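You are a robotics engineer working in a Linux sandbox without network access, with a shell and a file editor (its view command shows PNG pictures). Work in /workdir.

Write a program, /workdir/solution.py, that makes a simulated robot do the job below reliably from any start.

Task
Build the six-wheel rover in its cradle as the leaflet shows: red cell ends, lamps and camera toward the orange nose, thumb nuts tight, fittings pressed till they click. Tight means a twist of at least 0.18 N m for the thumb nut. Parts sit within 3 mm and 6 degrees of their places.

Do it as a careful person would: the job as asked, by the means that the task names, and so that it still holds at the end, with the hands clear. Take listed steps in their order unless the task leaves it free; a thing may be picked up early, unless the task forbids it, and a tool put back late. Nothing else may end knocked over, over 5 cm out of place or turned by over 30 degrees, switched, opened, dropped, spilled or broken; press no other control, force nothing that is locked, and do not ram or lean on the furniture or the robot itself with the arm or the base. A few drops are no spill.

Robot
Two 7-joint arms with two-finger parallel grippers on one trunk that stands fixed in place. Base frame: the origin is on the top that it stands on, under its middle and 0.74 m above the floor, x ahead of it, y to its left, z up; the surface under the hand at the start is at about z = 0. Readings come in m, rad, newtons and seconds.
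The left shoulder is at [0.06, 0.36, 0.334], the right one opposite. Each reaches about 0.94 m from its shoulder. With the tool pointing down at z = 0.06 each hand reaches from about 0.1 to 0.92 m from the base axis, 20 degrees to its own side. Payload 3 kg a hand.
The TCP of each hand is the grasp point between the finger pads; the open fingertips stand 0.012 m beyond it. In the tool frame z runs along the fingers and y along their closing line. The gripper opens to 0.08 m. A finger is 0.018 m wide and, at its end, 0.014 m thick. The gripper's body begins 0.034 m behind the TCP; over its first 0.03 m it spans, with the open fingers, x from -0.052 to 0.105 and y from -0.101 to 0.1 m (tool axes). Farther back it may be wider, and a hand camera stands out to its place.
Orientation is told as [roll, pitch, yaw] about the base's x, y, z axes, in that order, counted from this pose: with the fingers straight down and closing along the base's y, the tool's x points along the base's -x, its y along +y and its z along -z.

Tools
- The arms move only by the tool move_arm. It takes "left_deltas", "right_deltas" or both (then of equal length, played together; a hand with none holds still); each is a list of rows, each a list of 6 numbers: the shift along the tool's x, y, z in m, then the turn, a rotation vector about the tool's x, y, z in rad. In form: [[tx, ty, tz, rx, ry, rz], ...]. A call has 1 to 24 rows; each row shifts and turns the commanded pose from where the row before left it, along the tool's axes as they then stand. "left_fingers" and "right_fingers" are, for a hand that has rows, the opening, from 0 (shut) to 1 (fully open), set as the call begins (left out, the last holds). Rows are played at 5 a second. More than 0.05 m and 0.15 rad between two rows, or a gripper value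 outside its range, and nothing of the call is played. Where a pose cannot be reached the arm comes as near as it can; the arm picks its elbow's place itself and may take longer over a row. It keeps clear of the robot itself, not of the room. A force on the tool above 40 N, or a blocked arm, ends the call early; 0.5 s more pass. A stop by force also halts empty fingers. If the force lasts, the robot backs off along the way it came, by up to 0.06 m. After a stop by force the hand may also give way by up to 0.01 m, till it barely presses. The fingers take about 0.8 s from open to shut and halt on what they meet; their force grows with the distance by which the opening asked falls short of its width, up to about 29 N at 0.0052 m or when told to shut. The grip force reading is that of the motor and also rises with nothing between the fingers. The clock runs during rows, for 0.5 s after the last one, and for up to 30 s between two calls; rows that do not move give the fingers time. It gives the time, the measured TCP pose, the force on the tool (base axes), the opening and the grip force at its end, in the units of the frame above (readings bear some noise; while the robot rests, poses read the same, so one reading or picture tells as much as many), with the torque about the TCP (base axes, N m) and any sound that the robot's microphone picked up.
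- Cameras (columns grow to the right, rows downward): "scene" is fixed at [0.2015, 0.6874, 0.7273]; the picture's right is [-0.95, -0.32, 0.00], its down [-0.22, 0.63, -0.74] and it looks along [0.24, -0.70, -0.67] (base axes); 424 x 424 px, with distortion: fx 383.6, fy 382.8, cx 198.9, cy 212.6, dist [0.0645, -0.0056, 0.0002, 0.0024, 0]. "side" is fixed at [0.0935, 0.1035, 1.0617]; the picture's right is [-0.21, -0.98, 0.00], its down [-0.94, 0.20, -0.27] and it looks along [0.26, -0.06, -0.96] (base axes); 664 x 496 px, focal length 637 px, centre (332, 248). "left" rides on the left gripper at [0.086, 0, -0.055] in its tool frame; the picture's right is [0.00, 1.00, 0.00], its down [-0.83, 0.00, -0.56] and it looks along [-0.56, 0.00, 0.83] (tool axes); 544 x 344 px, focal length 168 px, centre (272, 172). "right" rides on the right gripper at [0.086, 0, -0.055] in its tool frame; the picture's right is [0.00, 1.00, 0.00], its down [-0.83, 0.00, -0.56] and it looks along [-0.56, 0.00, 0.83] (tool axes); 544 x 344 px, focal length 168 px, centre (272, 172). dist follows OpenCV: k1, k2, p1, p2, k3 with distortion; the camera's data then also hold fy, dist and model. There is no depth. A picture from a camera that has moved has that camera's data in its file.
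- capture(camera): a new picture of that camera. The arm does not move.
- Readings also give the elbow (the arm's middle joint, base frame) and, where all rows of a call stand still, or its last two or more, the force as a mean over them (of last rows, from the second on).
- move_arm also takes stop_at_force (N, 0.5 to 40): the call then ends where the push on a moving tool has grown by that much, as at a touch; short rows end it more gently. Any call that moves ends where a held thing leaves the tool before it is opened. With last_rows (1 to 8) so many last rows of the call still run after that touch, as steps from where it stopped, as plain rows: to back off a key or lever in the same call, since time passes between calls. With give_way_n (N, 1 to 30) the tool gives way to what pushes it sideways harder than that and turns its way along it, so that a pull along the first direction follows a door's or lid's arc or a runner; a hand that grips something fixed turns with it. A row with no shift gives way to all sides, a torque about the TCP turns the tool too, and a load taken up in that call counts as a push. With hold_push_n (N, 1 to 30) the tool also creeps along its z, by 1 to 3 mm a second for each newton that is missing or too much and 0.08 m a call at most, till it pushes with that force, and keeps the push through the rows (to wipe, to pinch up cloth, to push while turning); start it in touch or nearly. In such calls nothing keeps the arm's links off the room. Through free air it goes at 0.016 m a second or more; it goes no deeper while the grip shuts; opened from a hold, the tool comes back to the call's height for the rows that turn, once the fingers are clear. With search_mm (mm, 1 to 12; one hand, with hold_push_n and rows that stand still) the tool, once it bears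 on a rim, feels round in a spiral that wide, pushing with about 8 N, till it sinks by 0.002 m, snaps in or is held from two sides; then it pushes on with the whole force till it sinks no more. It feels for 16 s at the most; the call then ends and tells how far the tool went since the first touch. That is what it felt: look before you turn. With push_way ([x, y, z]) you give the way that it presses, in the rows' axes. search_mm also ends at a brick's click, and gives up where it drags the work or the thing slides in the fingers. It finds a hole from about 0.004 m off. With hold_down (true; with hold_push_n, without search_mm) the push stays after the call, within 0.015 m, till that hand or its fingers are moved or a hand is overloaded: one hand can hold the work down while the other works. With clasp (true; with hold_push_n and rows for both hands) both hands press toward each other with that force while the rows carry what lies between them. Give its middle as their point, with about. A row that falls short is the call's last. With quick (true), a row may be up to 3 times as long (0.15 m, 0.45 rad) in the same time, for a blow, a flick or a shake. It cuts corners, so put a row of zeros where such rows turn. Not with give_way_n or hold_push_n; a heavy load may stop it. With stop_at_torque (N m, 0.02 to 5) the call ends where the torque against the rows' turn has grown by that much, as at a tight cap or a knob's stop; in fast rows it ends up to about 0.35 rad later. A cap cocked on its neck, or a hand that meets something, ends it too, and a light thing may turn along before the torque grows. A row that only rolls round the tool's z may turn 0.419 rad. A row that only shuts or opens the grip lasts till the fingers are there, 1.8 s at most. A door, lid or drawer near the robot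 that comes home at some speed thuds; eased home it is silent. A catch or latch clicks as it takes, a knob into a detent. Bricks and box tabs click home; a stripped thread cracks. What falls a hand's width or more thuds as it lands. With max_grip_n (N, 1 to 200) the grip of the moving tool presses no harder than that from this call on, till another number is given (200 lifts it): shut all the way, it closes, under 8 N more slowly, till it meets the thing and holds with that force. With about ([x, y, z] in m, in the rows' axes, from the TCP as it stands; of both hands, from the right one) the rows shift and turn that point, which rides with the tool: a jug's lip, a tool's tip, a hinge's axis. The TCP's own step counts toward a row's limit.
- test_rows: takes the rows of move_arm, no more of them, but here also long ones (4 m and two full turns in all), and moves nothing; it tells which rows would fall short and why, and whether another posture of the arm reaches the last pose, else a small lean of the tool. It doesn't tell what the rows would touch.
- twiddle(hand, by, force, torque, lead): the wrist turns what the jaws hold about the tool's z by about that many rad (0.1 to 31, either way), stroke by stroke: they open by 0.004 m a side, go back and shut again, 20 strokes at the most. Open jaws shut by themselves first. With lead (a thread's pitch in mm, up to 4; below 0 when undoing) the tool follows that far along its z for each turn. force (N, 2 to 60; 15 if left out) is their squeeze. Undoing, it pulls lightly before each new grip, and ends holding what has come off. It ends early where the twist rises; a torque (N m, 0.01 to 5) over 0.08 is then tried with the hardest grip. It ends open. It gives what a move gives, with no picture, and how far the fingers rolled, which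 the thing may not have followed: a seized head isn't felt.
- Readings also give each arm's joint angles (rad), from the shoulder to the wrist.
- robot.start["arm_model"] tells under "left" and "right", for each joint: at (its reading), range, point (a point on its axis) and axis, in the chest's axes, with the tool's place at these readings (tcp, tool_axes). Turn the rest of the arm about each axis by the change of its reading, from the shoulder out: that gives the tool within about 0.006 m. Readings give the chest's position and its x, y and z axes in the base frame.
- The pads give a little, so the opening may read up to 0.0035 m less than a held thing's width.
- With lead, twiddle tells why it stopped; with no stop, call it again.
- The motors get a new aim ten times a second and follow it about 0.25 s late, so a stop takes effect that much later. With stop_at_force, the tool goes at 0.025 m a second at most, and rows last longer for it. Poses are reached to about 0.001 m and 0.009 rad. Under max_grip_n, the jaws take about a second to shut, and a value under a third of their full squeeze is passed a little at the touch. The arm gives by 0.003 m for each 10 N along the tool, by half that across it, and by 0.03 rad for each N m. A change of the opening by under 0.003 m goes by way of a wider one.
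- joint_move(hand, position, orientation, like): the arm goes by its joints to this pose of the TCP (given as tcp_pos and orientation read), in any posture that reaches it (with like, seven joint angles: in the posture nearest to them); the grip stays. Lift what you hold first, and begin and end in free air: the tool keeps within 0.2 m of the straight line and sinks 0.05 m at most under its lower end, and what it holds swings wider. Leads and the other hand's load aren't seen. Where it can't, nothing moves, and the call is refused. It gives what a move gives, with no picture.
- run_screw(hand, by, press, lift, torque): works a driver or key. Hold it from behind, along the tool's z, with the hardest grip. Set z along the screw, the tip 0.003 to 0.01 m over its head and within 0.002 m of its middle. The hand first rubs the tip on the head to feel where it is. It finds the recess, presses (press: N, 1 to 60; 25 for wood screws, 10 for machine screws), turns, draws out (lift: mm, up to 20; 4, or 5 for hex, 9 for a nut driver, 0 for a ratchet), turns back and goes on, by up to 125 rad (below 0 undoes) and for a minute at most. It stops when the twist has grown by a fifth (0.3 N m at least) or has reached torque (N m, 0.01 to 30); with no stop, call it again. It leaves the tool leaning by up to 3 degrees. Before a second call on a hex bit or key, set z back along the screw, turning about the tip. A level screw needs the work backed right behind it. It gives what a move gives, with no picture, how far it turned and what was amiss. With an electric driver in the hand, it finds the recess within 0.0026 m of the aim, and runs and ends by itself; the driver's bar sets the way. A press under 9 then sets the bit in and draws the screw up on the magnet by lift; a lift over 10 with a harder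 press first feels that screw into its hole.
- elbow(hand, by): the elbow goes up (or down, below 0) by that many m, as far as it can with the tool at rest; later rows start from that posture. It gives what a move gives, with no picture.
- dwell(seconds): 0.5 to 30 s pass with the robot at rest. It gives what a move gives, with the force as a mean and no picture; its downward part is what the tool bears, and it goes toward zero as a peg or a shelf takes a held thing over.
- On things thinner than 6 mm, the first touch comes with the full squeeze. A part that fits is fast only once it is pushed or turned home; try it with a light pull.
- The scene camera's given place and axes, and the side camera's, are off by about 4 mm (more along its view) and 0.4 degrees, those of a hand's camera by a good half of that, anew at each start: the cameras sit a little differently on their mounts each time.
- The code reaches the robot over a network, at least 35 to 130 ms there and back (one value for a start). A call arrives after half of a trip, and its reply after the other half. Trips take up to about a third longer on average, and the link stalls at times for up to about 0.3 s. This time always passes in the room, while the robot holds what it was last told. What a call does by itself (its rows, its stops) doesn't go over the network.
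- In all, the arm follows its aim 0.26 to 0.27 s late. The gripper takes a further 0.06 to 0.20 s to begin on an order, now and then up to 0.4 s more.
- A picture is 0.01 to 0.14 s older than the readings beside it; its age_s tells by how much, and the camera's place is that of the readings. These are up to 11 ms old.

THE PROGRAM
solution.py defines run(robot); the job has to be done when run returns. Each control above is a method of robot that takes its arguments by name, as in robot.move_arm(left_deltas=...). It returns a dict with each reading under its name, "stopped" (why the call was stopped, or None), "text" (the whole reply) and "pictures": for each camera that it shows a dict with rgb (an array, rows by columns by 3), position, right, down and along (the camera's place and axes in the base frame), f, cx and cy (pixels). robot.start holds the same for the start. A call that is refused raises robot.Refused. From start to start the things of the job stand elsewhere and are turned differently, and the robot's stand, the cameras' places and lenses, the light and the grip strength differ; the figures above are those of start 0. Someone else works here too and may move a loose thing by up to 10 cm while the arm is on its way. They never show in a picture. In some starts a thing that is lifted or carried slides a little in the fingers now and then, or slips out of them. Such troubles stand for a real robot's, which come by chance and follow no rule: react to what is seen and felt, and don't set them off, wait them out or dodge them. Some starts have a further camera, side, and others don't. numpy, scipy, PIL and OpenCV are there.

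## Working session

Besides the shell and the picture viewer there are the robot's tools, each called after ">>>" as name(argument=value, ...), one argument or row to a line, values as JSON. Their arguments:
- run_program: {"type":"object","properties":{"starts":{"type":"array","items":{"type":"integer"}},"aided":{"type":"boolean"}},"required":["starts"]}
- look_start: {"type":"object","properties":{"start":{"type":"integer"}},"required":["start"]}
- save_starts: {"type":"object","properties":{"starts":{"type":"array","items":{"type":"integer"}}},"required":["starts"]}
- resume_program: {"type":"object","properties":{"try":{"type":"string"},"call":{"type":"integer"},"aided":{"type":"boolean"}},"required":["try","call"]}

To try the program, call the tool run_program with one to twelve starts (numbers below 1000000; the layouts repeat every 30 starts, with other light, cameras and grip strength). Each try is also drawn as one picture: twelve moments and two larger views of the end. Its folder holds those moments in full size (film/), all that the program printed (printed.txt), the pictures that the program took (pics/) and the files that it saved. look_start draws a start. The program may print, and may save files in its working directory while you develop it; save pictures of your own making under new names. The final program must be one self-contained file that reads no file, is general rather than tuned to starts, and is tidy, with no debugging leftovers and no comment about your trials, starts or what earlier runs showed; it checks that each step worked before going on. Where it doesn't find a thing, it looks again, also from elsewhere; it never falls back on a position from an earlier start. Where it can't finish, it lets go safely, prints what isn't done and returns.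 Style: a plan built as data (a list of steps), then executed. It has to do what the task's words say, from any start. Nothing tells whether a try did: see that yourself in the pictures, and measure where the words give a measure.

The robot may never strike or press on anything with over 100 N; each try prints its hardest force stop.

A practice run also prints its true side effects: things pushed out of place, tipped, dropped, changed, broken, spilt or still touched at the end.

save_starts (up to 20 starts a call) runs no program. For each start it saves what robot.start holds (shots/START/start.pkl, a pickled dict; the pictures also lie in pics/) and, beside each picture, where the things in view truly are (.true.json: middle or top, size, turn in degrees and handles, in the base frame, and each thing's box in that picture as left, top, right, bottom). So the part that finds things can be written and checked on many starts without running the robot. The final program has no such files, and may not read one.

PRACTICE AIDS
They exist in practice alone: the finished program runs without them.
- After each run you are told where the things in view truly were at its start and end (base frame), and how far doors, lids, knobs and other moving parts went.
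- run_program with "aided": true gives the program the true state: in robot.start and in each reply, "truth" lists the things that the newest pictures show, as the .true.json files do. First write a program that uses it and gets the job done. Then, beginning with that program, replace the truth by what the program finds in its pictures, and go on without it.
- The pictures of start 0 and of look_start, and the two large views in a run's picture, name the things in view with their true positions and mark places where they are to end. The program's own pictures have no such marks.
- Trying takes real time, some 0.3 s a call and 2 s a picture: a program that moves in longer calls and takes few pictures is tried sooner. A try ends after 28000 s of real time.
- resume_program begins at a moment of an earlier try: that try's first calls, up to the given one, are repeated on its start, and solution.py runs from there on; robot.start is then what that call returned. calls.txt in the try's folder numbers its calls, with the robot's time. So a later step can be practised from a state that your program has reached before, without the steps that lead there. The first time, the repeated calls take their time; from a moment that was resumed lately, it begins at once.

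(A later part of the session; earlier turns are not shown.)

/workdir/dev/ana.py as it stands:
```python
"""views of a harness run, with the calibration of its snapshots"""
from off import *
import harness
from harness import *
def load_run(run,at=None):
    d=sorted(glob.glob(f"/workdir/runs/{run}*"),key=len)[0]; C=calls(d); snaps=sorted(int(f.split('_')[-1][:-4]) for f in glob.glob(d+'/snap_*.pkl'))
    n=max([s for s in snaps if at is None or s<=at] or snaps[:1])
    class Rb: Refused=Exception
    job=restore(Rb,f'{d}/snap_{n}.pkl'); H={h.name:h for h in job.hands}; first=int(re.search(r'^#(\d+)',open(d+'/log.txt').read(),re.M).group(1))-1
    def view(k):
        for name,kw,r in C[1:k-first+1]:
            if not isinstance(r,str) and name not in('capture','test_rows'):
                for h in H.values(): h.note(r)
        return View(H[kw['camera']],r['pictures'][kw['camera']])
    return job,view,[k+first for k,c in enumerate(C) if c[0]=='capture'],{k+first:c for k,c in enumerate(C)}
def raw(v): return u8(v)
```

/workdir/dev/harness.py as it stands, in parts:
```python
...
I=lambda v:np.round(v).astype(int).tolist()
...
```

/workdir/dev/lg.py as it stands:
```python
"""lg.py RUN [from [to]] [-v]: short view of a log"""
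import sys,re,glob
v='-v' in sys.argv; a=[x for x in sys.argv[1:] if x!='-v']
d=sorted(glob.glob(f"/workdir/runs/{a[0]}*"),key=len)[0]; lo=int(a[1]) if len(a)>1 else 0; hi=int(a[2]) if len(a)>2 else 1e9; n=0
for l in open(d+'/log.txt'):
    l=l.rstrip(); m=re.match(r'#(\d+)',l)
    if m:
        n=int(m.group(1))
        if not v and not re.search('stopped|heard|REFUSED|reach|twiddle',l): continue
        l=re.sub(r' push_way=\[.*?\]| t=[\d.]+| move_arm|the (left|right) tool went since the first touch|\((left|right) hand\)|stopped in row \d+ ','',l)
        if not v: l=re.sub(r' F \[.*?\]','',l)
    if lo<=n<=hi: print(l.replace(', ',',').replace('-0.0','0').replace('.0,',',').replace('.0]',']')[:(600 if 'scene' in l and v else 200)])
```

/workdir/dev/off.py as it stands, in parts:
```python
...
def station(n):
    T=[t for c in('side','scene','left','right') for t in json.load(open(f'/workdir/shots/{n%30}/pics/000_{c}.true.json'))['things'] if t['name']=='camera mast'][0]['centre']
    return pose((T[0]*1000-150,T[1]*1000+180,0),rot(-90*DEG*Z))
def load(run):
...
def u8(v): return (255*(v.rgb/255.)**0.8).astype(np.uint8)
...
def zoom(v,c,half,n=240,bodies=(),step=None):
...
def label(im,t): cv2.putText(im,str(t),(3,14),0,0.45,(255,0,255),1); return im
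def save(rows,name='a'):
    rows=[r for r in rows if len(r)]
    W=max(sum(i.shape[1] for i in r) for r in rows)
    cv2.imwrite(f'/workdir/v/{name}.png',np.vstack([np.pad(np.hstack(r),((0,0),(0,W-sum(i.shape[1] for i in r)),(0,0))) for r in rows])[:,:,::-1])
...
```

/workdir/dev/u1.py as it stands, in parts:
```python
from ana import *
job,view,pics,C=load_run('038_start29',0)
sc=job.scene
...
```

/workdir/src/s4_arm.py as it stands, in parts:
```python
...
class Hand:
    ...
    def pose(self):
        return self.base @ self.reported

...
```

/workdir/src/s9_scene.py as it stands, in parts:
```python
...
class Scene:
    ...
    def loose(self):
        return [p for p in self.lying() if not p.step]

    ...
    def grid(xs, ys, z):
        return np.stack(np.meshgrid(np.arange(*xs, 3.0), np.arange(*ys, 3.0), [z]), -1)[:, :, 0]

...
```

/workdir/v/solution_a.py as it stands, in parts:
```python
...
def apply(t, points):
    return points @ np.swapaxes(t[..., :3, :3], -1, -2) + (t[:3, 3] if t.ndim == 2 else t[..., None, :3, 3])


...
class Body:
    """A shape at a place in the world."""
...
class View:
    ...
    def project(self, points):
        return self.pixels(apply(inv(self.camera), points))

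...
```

```bash
cd /workdir && python dev/lg.py 038_start26 613 665 -v | grep -v "route via" | cut -c1-220 | head -80; cat > dev/u2.py <<'E'
from ana import *
job,view,pics,C=load_run('038_start26',378)
sc=job.scene
ks=[k for k in pics if 378<k<420][:12]
print(ks)
ims=[]
b=Body(BUMPER.shape,pose((-127,73,10)))
for k in ks:
    v=view(k); ims.append(label(zoom(v,np.array([-122,75,20.]),60,240),k))
grid(ims,4)
E
python dev/u2.py
```

```text
#613 pic 215 left
  scene + [('bumper',[-127,73,19])] missing []
!! In step 5,bumper at x = -128 mm: the bumper is not where it was.
== #613 step 5,bumper at x = -128 mm cpu 142
#614 left=6 -> [444.3,165.7,109.9] F [1.1,-0.3,-0.3] op 36.4
#615 pic 216 left
#616 joint_move  -> [430.3,181.5,113.4] F [0.3,0.4,0.5] op 36.4
#617 pic 217 left
  guess bumper [-123,77,27] up [-0.95  0.31 07] m 0.33 s 0.29 lead 0
#618 joint_move  -> [430.3,173.5,113.2] F [0.7,0.4,0.9] op 36.4
#619 pic 218 left
  guess bumper [-127,73,19] up [0.01 0.02 1.  ] m 0.74 s 0.60 lead 999
> take bumper left c=2.37 tilt 19 w=17.6 g=[0,-19,19] at [-127,73,11] up [01 02  1.  ]
#620 left=1 f=0.445 -> [430.3,173.5,113.1] F [-0.3,-0.5,-0.3] op 36.4
#621 joint_move  -> [431.4,201.8,92.9] F [0,-0.2,-0.1] op 36.4
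#622 left=1 -> [431,201.7,73.5] F [-0.5,0.4,-0.1] op 36.4
#623 pic 219 left
  fit take sup 0.62 [1.4,-0.4,0,0,0,0]
#624 left=2 stop_at_force=5.0 -> [428.5,194.1,29.1] F [-0.5,0.1,0.1] op 36.4
#625 left=1 f=0.0 -> [428.4,194.1,29.1] F [-0.2,-0.6,0.6] op 17.2
#626 left=1 stop_at_force=16.0 -> [429,194,54.3] F [-0.4,1.5,-2.7] op 17.2
> put left c=0.33 tilt 20 w=17.6 g=[0,-19,18] at [-39,-171,0] up [0. 0. 1.]
#627 left=2 stop_at_force=8.0 -> [428.8,194.1,108.4] F [-0.3,-0.1,0] op 17.2
#628 joint_move  -> [390.8,152.1,121.4] F [-0.4,-0.5,-1.2] op 17.7 stopped : the force on the tool passed its limit at 40 N (the readings are from after the stop); the commanded pose is now the measur
!! In step 5,bumper at x = -128 mm: the left hand was stopped (stopped (left hand): the force on the tool passed its limit at 40 N (the readings are from after the stop); the commanded pose is now the
== #628 step 5,bumper at x = -128 mm cpu 144
> put left c=0.29 tilt 20 w=17.6 g=[0,-19,18] at [-39,-171,0] up [0. 0. 1.]
#629 joint_move  -> [292.5,109.4,130.3] F [0.6,-0.8,0.4] op 17.6
#630 joint_move  -> [160.3,87.1,97.3] F [-0.2,-0.2,-0.4] op 17.6
#631 left=3 -> [159.7,88.5,60] F [0.1,1,4.3] op 17.6 : the force on the tool passed its limit at 40 N (the readings are from after the stop); the commanded pose is now the measured one
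#632 left=1 stop_at_force=8.0 -> [160.1,87.1,97] F [0,0.4,-0.5] op 17.6
!! In step 5,bumper at x = -128 mm: the left hand did not arrive (stopped in row 3 (left hand): the force on the tool passed its limit at 40 N (the readings are from after the stop); the commanded pos
== #632 step 5,bumper at x = -128 mm cpu 145
> put left c=0.23 tilt 20 w=17.6 g=[0,-19,18] at [-36,-189,0] up [0. 0. 1.]
#633 joint_move  -> [180.5,86.9,96] F [-0.1,-0.2,0.1] op 17.6
#634 left=3 -> [180,86.9,59.7] F [-0.1,0.5,1.7] op 17.6 : the force on the tool passed its limit at 40 N (the readings are from after the stop); the commanded pose is now the measured one
#635 left=1 stop_at_force=8.0 -> [179.6,86.5,95.9] F [-0.1,0.7,-0.5] op 17.6
!! In step 5,bumper at x = -128 mm: the left hand did not arrive (stopped in row 3 (left hand): the force on the tool passed its limit at 40 N (the readings are from after the stop); the commanded pos
== #635 step 5,bumper at x = -128 mm cpu 145
> put left c=0.23 tilt 20 w=17.6 g=[0,-19,18] at [126,-210,0] up [0. 0. 1.]
#636 joint_move  -> [148.6,-91.9,95.3] F [0.1,-0.4,0.8] op 17.6
#637 left=2 stop_at_force=8.0 -> [149.9,-92.3,59.7] F [-0.8,0.7,1.1] op 17.6 : force
#638 left=1 stop_at_force=8.0 -> [148.7,-91.8,94.9] F [-0.2,0,0.3] op 17.4
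!! In step 5,bumper at x = -128 mm: the left hand did not arrive (stopped in row 2 (left hand): the force on the tool changed by as much as was asked; the commanded pose now lies on the row's line,as 
== #638 step 5,bumper at x = -128 mm cpu 146
> put left c=0.31 tilt 20 w=17.6 g=[0,-19,18] at [144,-201,0] up [0. 0. 1.]
#639 joint_move  -> [158.7,-76.5,95.8] F [-0.4,-0.4,0.4] op 17.4
#640 left=2 stop_at_force=8.0 -> [158.8,-76.5,62] F [0.1,0.6,1.5] op 17.4 : force
#641 left=1 stop_at_force=8.0 -> [157.6,-76.3,95.7] F [-1.1,0.4,0.2] op 17.4
!! In step 5,bumper at x = -128 mm: the left hand did not arrive (stopped in row 2 (left hand): the force on the tool changed by as much as was asked; the commanded pose now lies on the row's line,as 
#642 joint_move  -> [410.1,154.7,211.4] F [0.2,0.9,0.1] op 17.4
#643 pic 220 left
#644 joint_move  -> [271.8,50.6,238.4] F [0.6,0.4,-0.9] op 17.4
#645 pic 221 left
#646 joint_move  -> [240.1,360.4,563.5] F [-0.5,0.4,-0.2] op 17.4
#647 joint_move  -> [350.7,-27.5,238.3] F [0.4,-0.1,-0.5] op 36.2
#648 pic 222 right
== #648 step 5,bumper at x = -128 mm cpu 146
> put left c=0.54 tilt 20 w=17.6 g=[0,-19,18] at [-312,240,0] up [0. 0. 1.]
#649 joint_move  -> [239.5,-360.1,564.3] F [-0.6,0.8,0.7] op 36.2
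#650 joint_move  -> [590.1,381.9,95.6] F [0.2,-0.1,-0.3] op 17.4
#651 left=2 stop_at_force=8.0 -> [590.4,382,62.7] F [0,-0.1,0.8] op 17.4 : force
#652 left=1 stop_at_force=8.0 -> [589.3,381.2,95.2] F [0.4,-0.4,-0.1] op 17.4
!! In step 5,bumper at x = -128 mm: the left hand did not arrive (stopped in row 2 (left hand): the force on the tool changed by as much as was asked; the commanded pose now lies on the row's line,as 
== #652 step 5,bumper at x = -128 mm cpu 147
> put left c=0.62 tilt 20 w=17.6 g=[0,-19,18] at [30,-174,0] up [0. 0. 1.]
#653 joint_move  -> [455.9,242.2,181.2] F [-0.1,-1.2,-0.9] op 17.4
#654 joint_move  -> [159.1,30.9,95.7] F [-0.4,0.4,0.6] op 17.4
#655 left=3 -> [159,30.2,38.5] F [0.2,-0.4,0.3] op 17.4
#656 pic 223 left
  fit fitted sup 0.51 [0.3,0.2,0.2,-0.2,0,0.4]
  fit fitted sup 0.47 [0.6,0.3,1.5,0,0.6,0.7]
  fit fitted sup 0.90 [-1,0.1,7.1,0.1,-12.7,-0.2]
  fit fitted sup 0.89 [0.3,0.1,4.7,0,-12,-0.2]
  fit fitted sup 0.74 [0.9,0.1,2.2,0,-8,-0.1]
  fit fitted sup 0.68 [0.6,0.1,0.2,-0.1,-6.1,-0.1]
  fit fitted sup 0.79 [0.3,0,0.9,0,-4.2,0]
  fit fitted sup 0.77 [0.7,0,-1.5,0,-3.4,0]
  fit fitted sup 0.69 [2.1,0,-3.5,0,2.1,0.2]
  fit fitted sup 0.68 [2,0,-4.8,0,2.5,0.3]
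[380, 382, 384, 386, 388, 390, 392, 394, 396, 399, 403, 405]
```

View /workdir/v/a.png

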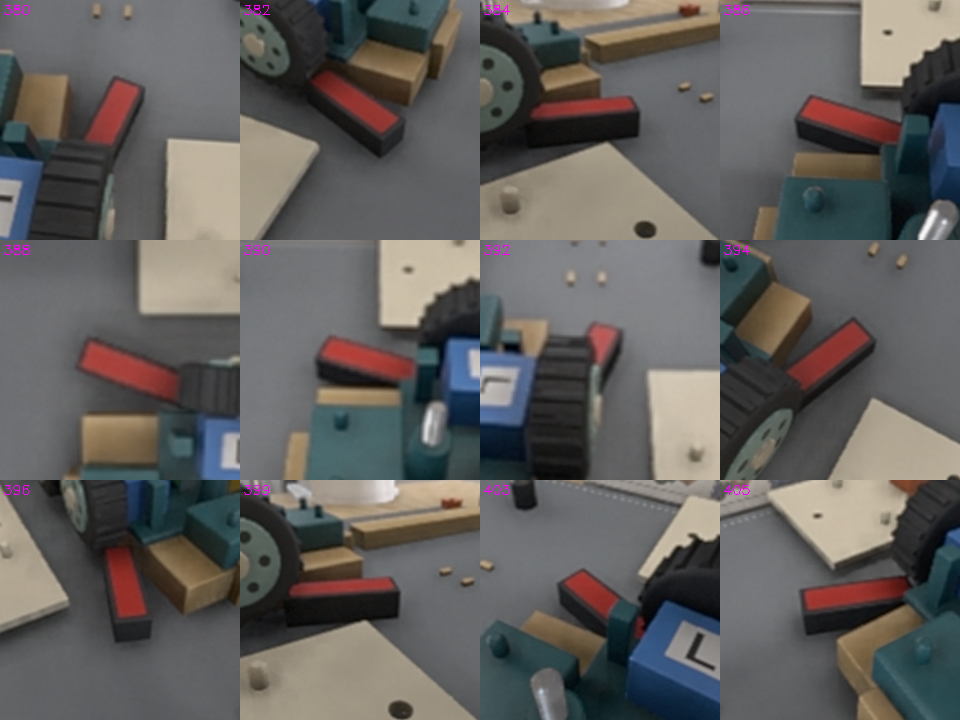

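```bash
cd /workdir && cat dev/dead.py; cat dev/plan.py | head -50; ls -la v/*.pkl; pgrep -af python
```

```text
"""dead.py OUT kinds [seed]: from where can a part be fetched back?"""
from plan import *
def trial(job,kind,place,step,maxn=5):
    sc=job.scene; p=Part(kind.shape,place,kind); sc.parts.append(p); out=''
    try:
        pl=job.planner(kind,step)
        for k in range(maxn):
            c=pl.pick(p.place,sc.room(p))
            if c: return k,c.cost
            c=pl.shove(p,job.hands)
            if c is None:
                h=job.hands[0]; g=grasps_of(MAST); i=np.argmin(np.abs(g.tools[:,2,3]-63)+100*(1+g.tools[:,2,2]))
                for h in job.hands:
                    h.load,h.held,h.width,h.opening=Part(MAST.shape,pose(),MAST),inv(g.tools[i]),11.4,11.4
                    c=pl.shove(p,[h]); h.load=None
                    if c: break
            if c is None: return -1-k,0
            p.place=c.place
        return -9,0
    finally: sc.parts.remove(p)
def stage(n):
    job=setup(n); job.scene.parts=[]; return job
def resting(job,kind,xy,rng):
    G=job.scene.ground(); up=kind.rests[rng.integers(len(kind.rests))]
    R=rot(Z*rng.uniform(0,7))@up_to_z(up); T=G.lowered(pose(np.r_[xy,0]-R@kind.middle,R)[None],kind.feet)
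    for _ in range(2): T=G.toppled(T,kind.feet,kind.balance)
    return T[0]
if __name__=='__main__':
    rng=np.random.default_rng(int(sys.argv[3]) if len(sys.argv)>3 else 0); kinds=[K[k] for k in sys.argv[2].split(',')]
    jobs={n:stage(n) for n in (0,1,16,2)}; f=open(sys.argv[1],'ab')
    while True:
        n=rng.choice(list(jobs)); job=jobs[n]; kind=kinds[rng.integers(len(kinds))]; xy=rng.uniform((-620,-400),(620,425))
        if abs(xy[0])<380 and -125<xy[1]<170: continue
        T=resting(job,kind,xy,rng); P=apply(T,kind.cloud)
        if P[:,2].min()>12 or P[:,1].max()>WALL or job.scene.robot.shape.depth_inside(apply(inv(job.scene.robot.place),P)).max()>0: continue
        r=trial(job,kind,T,next(s for s in PLAN if s.kind is kind) if kind in (CELL,BLUE_WHEEL,LAMP_BAR,BUMPER) else None)
        pickle.dump((n,kind.name,T,r),f); f.flush()
"""plays the plan offline on recorded scenes"""
from ana import *
K={k.name:k for k in CONTENTS}
SN={1:'030_start1',3:'030_start3',5:'027_start5',6:'028_start6',0:'030_start0',2:'030_start2',4:'030_start4',11:'030_start11',14:'030_start14',20:'030_start20'}
for d in sorted(glob.glob('/workdir/runs/0[3-9][2-9]_start*')+glob.glob('/workdir/runs/0[4-9][01]_start*')):
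    if glob.glob(d+'/snap_*') and open(d+'/log.txt').read(3)=='#1 ': SN[int(d.split('start')[-1])%30]=os.path.basename(d)
DET={int(f.split('start')[-1][:-4]):f for f in glob.glob('/workdir/v/det_*.pkl')}
ALL=sorted(set(SN)|set(DET))
def setup(n):
    class Rb: start=pickle.load(open(f'/workdir/shots/{n%30}/start.pkl','rb'))
    job=Job(Rb); sc=job.scene; sc.unseen=[]
    for h in job.hands: h.base=inv(station(n))
    if n in SN:
        d='/workdir/runs/'+SN[n]; old=restore(Rb,f"{d}/snap_{min(int(f.split('_')[-1][:-4]) for f in glob.glob(d+'/snap_*'))}.pkl").scene.parts
        sc.parts=[Part(p.kind.shape,p.place,p.kind) for p in old]
    else: sc.parts=[Part(K[a].shape,T,K[a]) for a,T in pickle.load(open(DET[n],'rb'))]
    sc.missing=[]; return job
def play(n,verbose):
    job=setup(n); sc,mv=job.scene,job.mover; T0=time.time(); line=[]; txt=[]
    Bs=lambda p:I(apply(inv(job.hands[0].base),p.middle)[:2])
    class Fake(Handler):
        def take(s,p,c):
            h=c.hand; h.load,h.held,h.width,h.opening=p,inv(c.tool)@c.place,c.width,c.width; h.reported=inv(h.base)@c.tool; h.joints=c.joints
            txt.append(f'[{p.kind.name if p.kind is not st.kind else ""} {h.name[0]} {Bs(p)} c={c.cost:.1f} t{tl(c.tool):.0f} w={c.width:.0f} s{mv.spare_in_posture(h,c.joints[None])[0]:.0f}]')
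        def lift(s,*a): pass
        def put_down(s,h,c): k=h.load.kind; u=c.place[2,:3]; rs=(k.rests@k.turns[:,:3,:3]).reshape(-1,3); r=rs[(rs@u).argmax()]; R=c.place[:3,:3]@rot(np.cross(r,u)/np.sinc(np.arccos((r@u).clip(-1,1))/np.pi)); txt.append("TIP"*int(r@u<0.99)); P=pose(apply(c.place,k.middle)-R@k.middle,R); h.load.place=shifted(P,Z*(apply(c.place,k.cloud)[:,2].min()-apply(P,k.cloud)[:,2].min())); txt.append(f'put {Bs(h.load)} t{tl(c.tool):.0f}'); h.load=None
        def shove(s,p,c): a=Bs(p); p.place=c.place; txt.append(f'SHOVE {p.kind.name} {c.hand.name[0]} {a}->{Bs(p)} c={c.cost:.1f} t{tl(c.tool):.0f}')
        def build_in(s,h,st,pl): c=pl.fitting(h); txt.append(f'fit {c.cost:.1f} t{tl(c.tool):.0f}'); h.load.place,h.load.step=sc.seat(st),st; h.load=None
    job.handler=Fake(mv,sc); job.lookout.inspect=lambda p:True; job.secure=lambda *a:False
    def nothing(*a): raise Trouble('missing')
    job.lookout.search_table=nothing
    for st in PLAN:
        t=time.time(); txt.clear()
        for k in range(7):
            try: job.advance(st)
            except Trouble as e: txt.append(f'TROUBLE {e}'); k=9; break
            if st not in job.not_done(): break
        if st in job.not_done():
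            txt.append('FAILED'); k=9
            for h in job.hands: h.load=None
            p=[p for p in sc.loose() if p.kind is st.kind]; p=p[0] if p else sc.parts.append(Part(st.kind.shape,pose(),st.kind)) or sc.parts[-1]; p.place,p.step=sc.seat(st),st
        s=' '.join(txt); line.append(str(k))
        if verbose or k>2 or "SHOVE" in s or "TIP" in s or max(map(float,re.findall(r'c=([\d.]+)',s)),default=0)>5: print(f' {n} {st.kind.name} {time.time()-t:.0f}s',s)
    print(n,''.join(line),'%.0fs'%(time.time()-T0),flush=True)
if __name__=='__main__':
    for r in map(int,sys.argv[2:] or ALL): play(r,sys.argv[1]=='v')
-rw-r--r-- 1 agent agent    91752 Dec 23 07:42 v/dead1.pkl
-rw-r--r-- 1 agent agent     3341 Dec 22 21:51 v/det_008_start11.pkl
-rw-r--r-- 1 agent agent     3341 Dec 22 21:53 v/det_008_start14.pkl
-rw-r--r-- 1 agent agent     3341 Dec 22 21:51 v/det_008_start20.pkl
-rw-r--r-- 1 agent agent     3341 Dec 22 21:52 v/det_008_start22.pkl
-rw-r--r-- 1 agent agent     3341 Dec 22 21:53 v/det_008_start27.pkl
-rw-r--r-- 1 agent agent     3341 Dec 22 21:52 v/det_008_start9.pkl
-rw-r--r-- 1 agent agent     3341 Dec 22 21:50 v/det_020_start0.pkl
-rw-r--r-- 1 agent agent     3341 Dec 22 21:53 v/det_022_start17.pkl
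-rw-r--r-- 1 agent agent     3341 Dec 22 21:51 v/det_022_start2.pkl
-rw-r--r-- 1 agent agent     3341 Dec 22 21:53 v/det_022_start24.pkl
-rw-r--r-- 1 agent agent     3341 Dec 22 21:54 v/det_022_start25.pkl
-rw-r--r-- 1 agent agent     3341 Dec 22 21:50 v/det_022_start28.pkl
-rw-r--r-- 1 agent agent     3341 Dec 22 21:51 v/det_022_start4.pkl
-rw-r--r-- 1 agent agent     3341 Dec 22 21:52 v/det_022_start7.pkl
-rw-r--r-- 1 agent agent     3341 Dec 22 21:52 v/det_022_start8.pkl
-rw-r--r-- 1 agent agent 48236593 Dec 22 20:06 v/pal.pkl
```

```bash
cd /workdir && cat > dev/deadplot.py <<'E'
from ana import *
R=[]
for fn in sys.argv[1:]:
    f=open(fn,'rb')
    while True:
        try: R.append(pickle.load(f))
        except Exception: break
K={k.name:k for k in CONTENTS}
print(len(R),{k:(sum(r[1]==k for r in R),sum(r[1]==k and r[3][0]<0 for r in R)) for k in {r[1] for r in R}})
s=0.8; im=np.full((int(880*s),int(1300*s),3),255,np.uint8)
P=lambda x,y:(int((x+650)*s),int((450-y)*s))
for a,b,c in (((-380,-125),(380,195),(200,200,200)),((-210,209),(210,398),(200,220,255)),((-642,-115),(-402,195),(220,220,220)),((450,-35),(630,210),(255,240,180))): cv2.rectangle(im,P(*a),P(*b),c,-1)
cv2.line(im,P(-650,438),P(650,438),(0,0,0),1)
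for n,k,T,(sh,c) in R:
    m=apply(T,K[k].middle); col=(255,0,0) if sh<0 else (0,160,0) if sh==0 else (255,160,0)
    cv2.putText(im,k[0],P(m[0]-5,m[1]-5),0,0.45,col,1)
save([[im]])
E
python dev/deadplot.py v/dead1.pkl
```

```text
243 {'blue wheel': (73, 4), 'canister': (44, 13), 'thumb nut': (39, 3), 'cell': (38, 4), 'lamp bar': (49, 3)}
```

View /workdir/v/a.png

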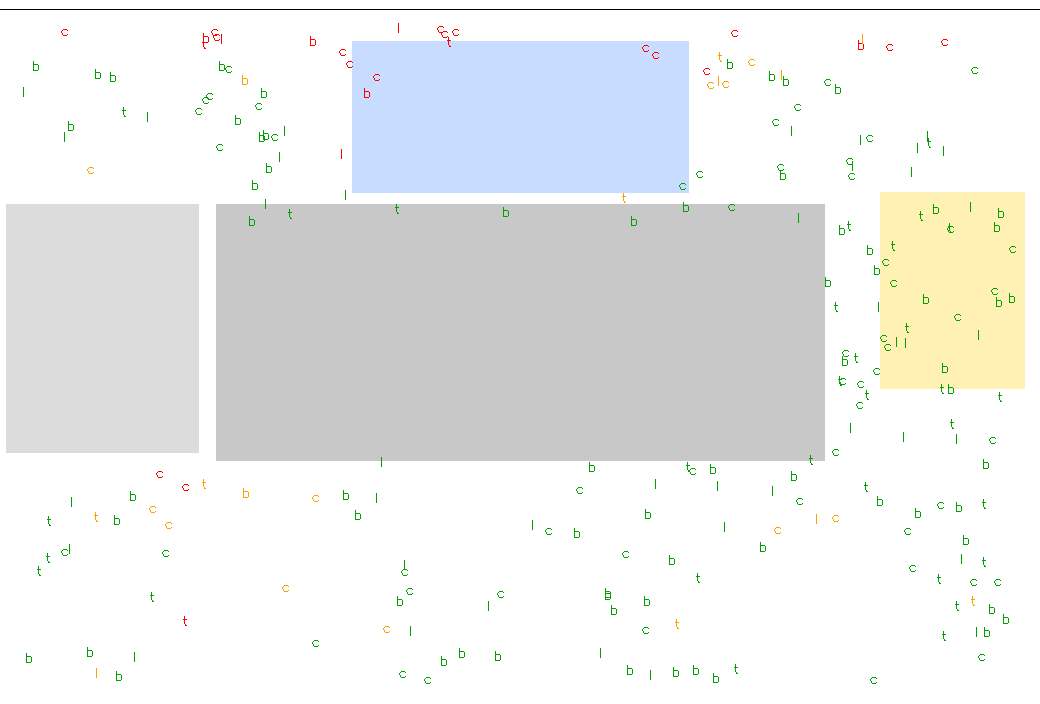

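```bash
cd /workdir && python dev/lg.py 038_start21 110 330 | grep -v "route via\|  fit " | cut -c1-170 | head -50; cat > dev/u2.py <<'E'
from ana import *
job,view,pics,C=load_run('038_start21',135)
sc=job.scene
c=[p for p in sc.loose() if p.kind is CELL][0]
print(c.place.round(2)); print([(p.kind.name,I(p.middle)) for p in sc.loose() if np.linalg.norm(p.middle-c.middle)<220])
ks=[k for k in pics if 120<k<175][:12]
print(ks)
ims=[]
for k in ks:
    v=view(k); ims.append(label(zoom(v,np.array([-230,262,20.]),110,240,[c]),k))
grid(ims,4)
E
python dev/u2.py
```

```text
> offer right c=0.09 tilt 10 w=18.0 g=[8,0,3] at [40,0,58] up [ 0.  0. -1.]
> insert from [-0.4 -0.6 15.5]
#124 right=8 stop_at_force=7.0 -> [350.3,1.8,67.5] op 17.0 : force
  rel [ 0.7  0.7 12.4] F [-0.5 -0.5  0.3] T [01 02 01]
#125 right=5 hold_push_n=20.0 search_mm=4 -> [349.9,2.8,55.2] op 17.0 : [0003,0,005] | heard: snap | : it sank and bears again,or is held from two sides; the commanded po
  rel [-0.3  0.3  0.1] F [-0.6  0.1  0.6] T [-0.   -0.2  04]
  height 0
!! Done: step 2,cell at x = 40 mm.
== #128 step 2,cell at x = -40 mm cpu 49
  guess cell [-237,262,9] up [ 0.   -0.1   0.99] m 0.96 s 0.89 lead 999
> shove cell left c=3.15 tilt 33 w=0.0 g=[-73,13,26] at [-248,308,0] up [ 0.   -0.1   0.99] [-9,22,0]
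#140 left=2 stop_at_force=5.0 -> [585.2,283.7,30.7] op 0.0 : force
== #142 step 2,cell at x = -40 mm cpu 54
  guess cell [-237,261,9] up [01 -0.26  0.97] m 0.95 s 0.87 lead 999
> shove cell left c=3.95 tilt 47 w=0.0 g=[-59,19,27] at [-244,295,1] up [01 -0.26  0.97] [-9,22,0]
== #158 step 2,cell at x = -40 mm cpu 60
  guess cell [-237,274,9] up [0.   0.11 0.99] m 0.98 s 0.80 lead 877
> shove cell left c=3.56 tilt 17 w=0.0 g=[-34,24,18] at [-238,292,0] up [0.   0.11 0.99] [0,24,0]
#167 left=2 stop_at_force=5.0 -> [605.4,302,24.4] op 0.0 : force
== #169 step 2,cell at x = -40 mm cpu 65
  guess cell [-237,274,9] up [ 0.   07  1.  ] m 1.00 s 0.88 lead 999
> shove cell left c=7.22 tilt 33 w=0.0 g=[-57,19,25] at [-246,306,0] up [ 0.   07  1.  ] [-9,22,0]
#182 left=2 stop_at_force=5.0 -> [596.2,286.2,28.2] op 0.0 : force
== #184 step 2,cell at x = -40 mm cpu 70
  guess cell [-237,274,9] up [-0.   06  1.  ] m 1.00 s 0.88 lead 999
> shove cell left c=9.31 tilt 33 w=0.0 g=[-46,17,25] at [-235,302,0] up [-0.   06  1.  ] [0,24,0]
== #199 step 2,cell at x = -40 mm cpu 76
  guess cell [-231,287,9] up [-0.    0.17  0.99] m 1.00 s 0.81 lead 999
> shove cell left c=25.84 tilt 33 w=0.0 g=[30,51,16] at [-221,280,0] up [-0.    0.17  0.99] [24,0,0]
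== #216 step 2,cell at x = -40 mm cpu 80
  guess cell [-224,285,9] up [02  0.34  0.94] m 1.00 s 0.90 lead 764
> shove cell left c=26.24 tilt 33 w=0.0 g=[45,44,10] at [-221,277,1] up [02  0.34  0.94] [14,-6,0]
== #240 step 2,cell at x = -40 mm cpu 83
  guess cell [-216,278,18] up [-0.26  0.28  0.93] m 0.98 s 0.59 lead 578
  guess mast [180,150,55] up [-0.  0.  1.] m 1.00 s 0.79 lead 98
> take mast right c=0.20 tilt 0 w=11.4 g=[0,0,63] at [180,150,10] up [ 0. -0.  1.]
!! In step 2,cell at x = -40 mm: the cell cannot be got at.
== #256 step 2,cell at x = -40 mm cpu 89
> put right c=0.40 tilt 0 w=11.4 g=[1,0,65] at [-42,-219,0] up [0. 0. 1.]
#261 right=2 stop_at_force=3 -> [132.4,94,64.7] op 11.5 : force
  guess cell [-218,282,9] up [01 09  1.  ] m 1.00 s 0.88 lead 904
  guess mast [-43,-218,45] up [01 -0.    1.  ] m 0.98 s 0.74 lead 202
> take mast right c=0.08 tilt 10 w=11.4 g=[2,0,63] at [-43,-218,0] up [01 -0.    1.  ]
!! In step 2,cell at x = -40 mm: the cell cannot be got at.
== #288 step 2,cell at x = -40 mm cpu 93
> put right c=0.17 tilt 10 w=11.4 g=[1,0,64] at [-42,-219,0] up [0. 0. 1.]
#293 right=2 stop_at_force=3 -> [130.9,92.8,64.2] op 11.3 : force
  guess cell [-219,283,9] up [01  0.24  0.97] m 0.95 s 0.70 lead 603
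  guess mast [-41,-219,45] up [01  0.    1.  ] m 0.82 s 0.79 lead 165
> take mast right c=0.11 tilt 11 w=11.4 g=[1,0,60] at [-40,-219,0] up [01  0.    1.  ]
[[  -0.72   -0.69   -0.01 -237.01]
 [   0.69   -0.72   -0.    261.31]
 [  -0.01   -0.01    1.      0.11]
 [   0.      0.      0.      1.  ]]
[('yellow wheel', [-247, 94, 39]), ('cell', [-237, 261, 9]), ('thumb nut', [-165, 141, 17]), ('whip', [-222, 145, 49])]
[121, 123, 128, 130, 135, 146, 150, 160, 163, 173]
```

View /workdir/v/a.png

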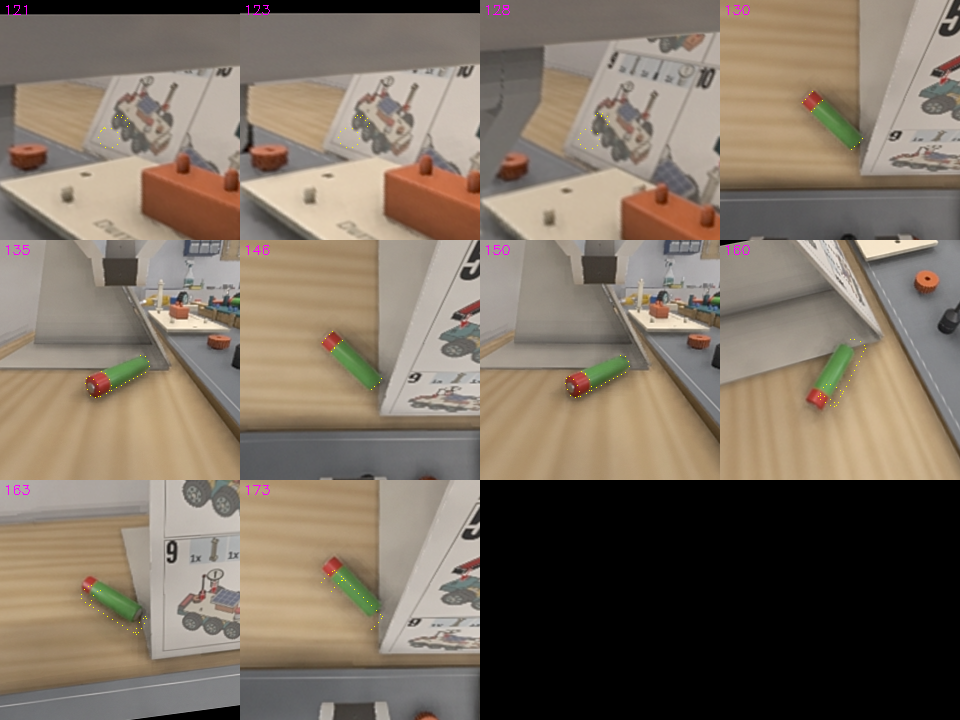

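```bash
cd /workdir && cat > dev/u2.py <<'E'
from ana import *
for n in range(30):
    S=inv(station(n)); seen={}
    for c in ('scene','side','left','right'):
        try: T=json.load(open(f'/workdir/shots/{n}/pics/000_{c}.true.json'))['things']
        except Exception as e: continue
        for t in T:
            if 'centre' in t: seen[(t['name'],tuple(t['centre']))]=apply(S,np.array(t['centre'])*1000)
    o=[(k[0],I(p[:2])) for k,p in seen.items() if p[1]>200 and abs(p[0])<300]
    if o: print(n,o)
ims=[]
def top(v,x0,x1,y0,y1,s=1.0):
    g=np.stack(np.meshgrid(np.arange(x0,x1,1/s),np.arange(y1,y0,-1/s),[0]),-1)[:,:,0]
    uv,z=v.project(g); uv=uv.astype(np.float32); uv[z<10]=-9
    im=cv2.remap(u8(v),uv[...,0],uv[...,1],cv2.INTER_LINEAR)
    for y in range(-500,-200,50): cv2.putText(im,f'-{y}',(0,int((y1-y)*s)+3),0,0.35,(255,255,0),1)
    return im
for run,ks in (('038_start29',(73,76,80)),('038_start26',(548,550,552))):
    job,view,pics,C=load_run(run,ks[0])
    for k in ks:
        k=min(pics,key=lambda p:abs(p-k)); ims.append(label(top(view(k),-450,100,-520,-150,0.65),f'{run} {k}'))
grid(ims,3)
E
python dev/u2.py
```

```text
0 [('yellow wheel unit', [-287, 216])]
3 [('yellow wheel unit', [-277, 254])]
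4 [('headlamp bar', [252, 213]), ('rear bumper', [-276, 212])]
5 [('rover camera', [298, 232])]
6 [('thumb nut', [-240, 214])]
7 [('thumb nut', [-266, 234]), ('rover camera', [282, 202])]
8 [('green cell', [-267, 206])]
10 [('blue wheel unit', [254, 248])]
14 [('rover camera', [282, 216])]
15 [('sample canister', [279, 224])]
16 [('green cell', [-297, 227])]
18 [('sample canister', [289, 226]), ('green cell', [-262, 245])]
20 [('green cell', [-238, 239])]
21 [('green cell', [-238, 262])]
22 [('thumb nut', [-277, 240])]
23 [('sample canister', [241, 218]), ('thumb nut', [-278, 225])]
24 [('yellow wheel unit', [-249, 229])]
25 [('yellow wheel unit', [-260, 259])]
27 [('blue wheel unit', [298, 219])]
```

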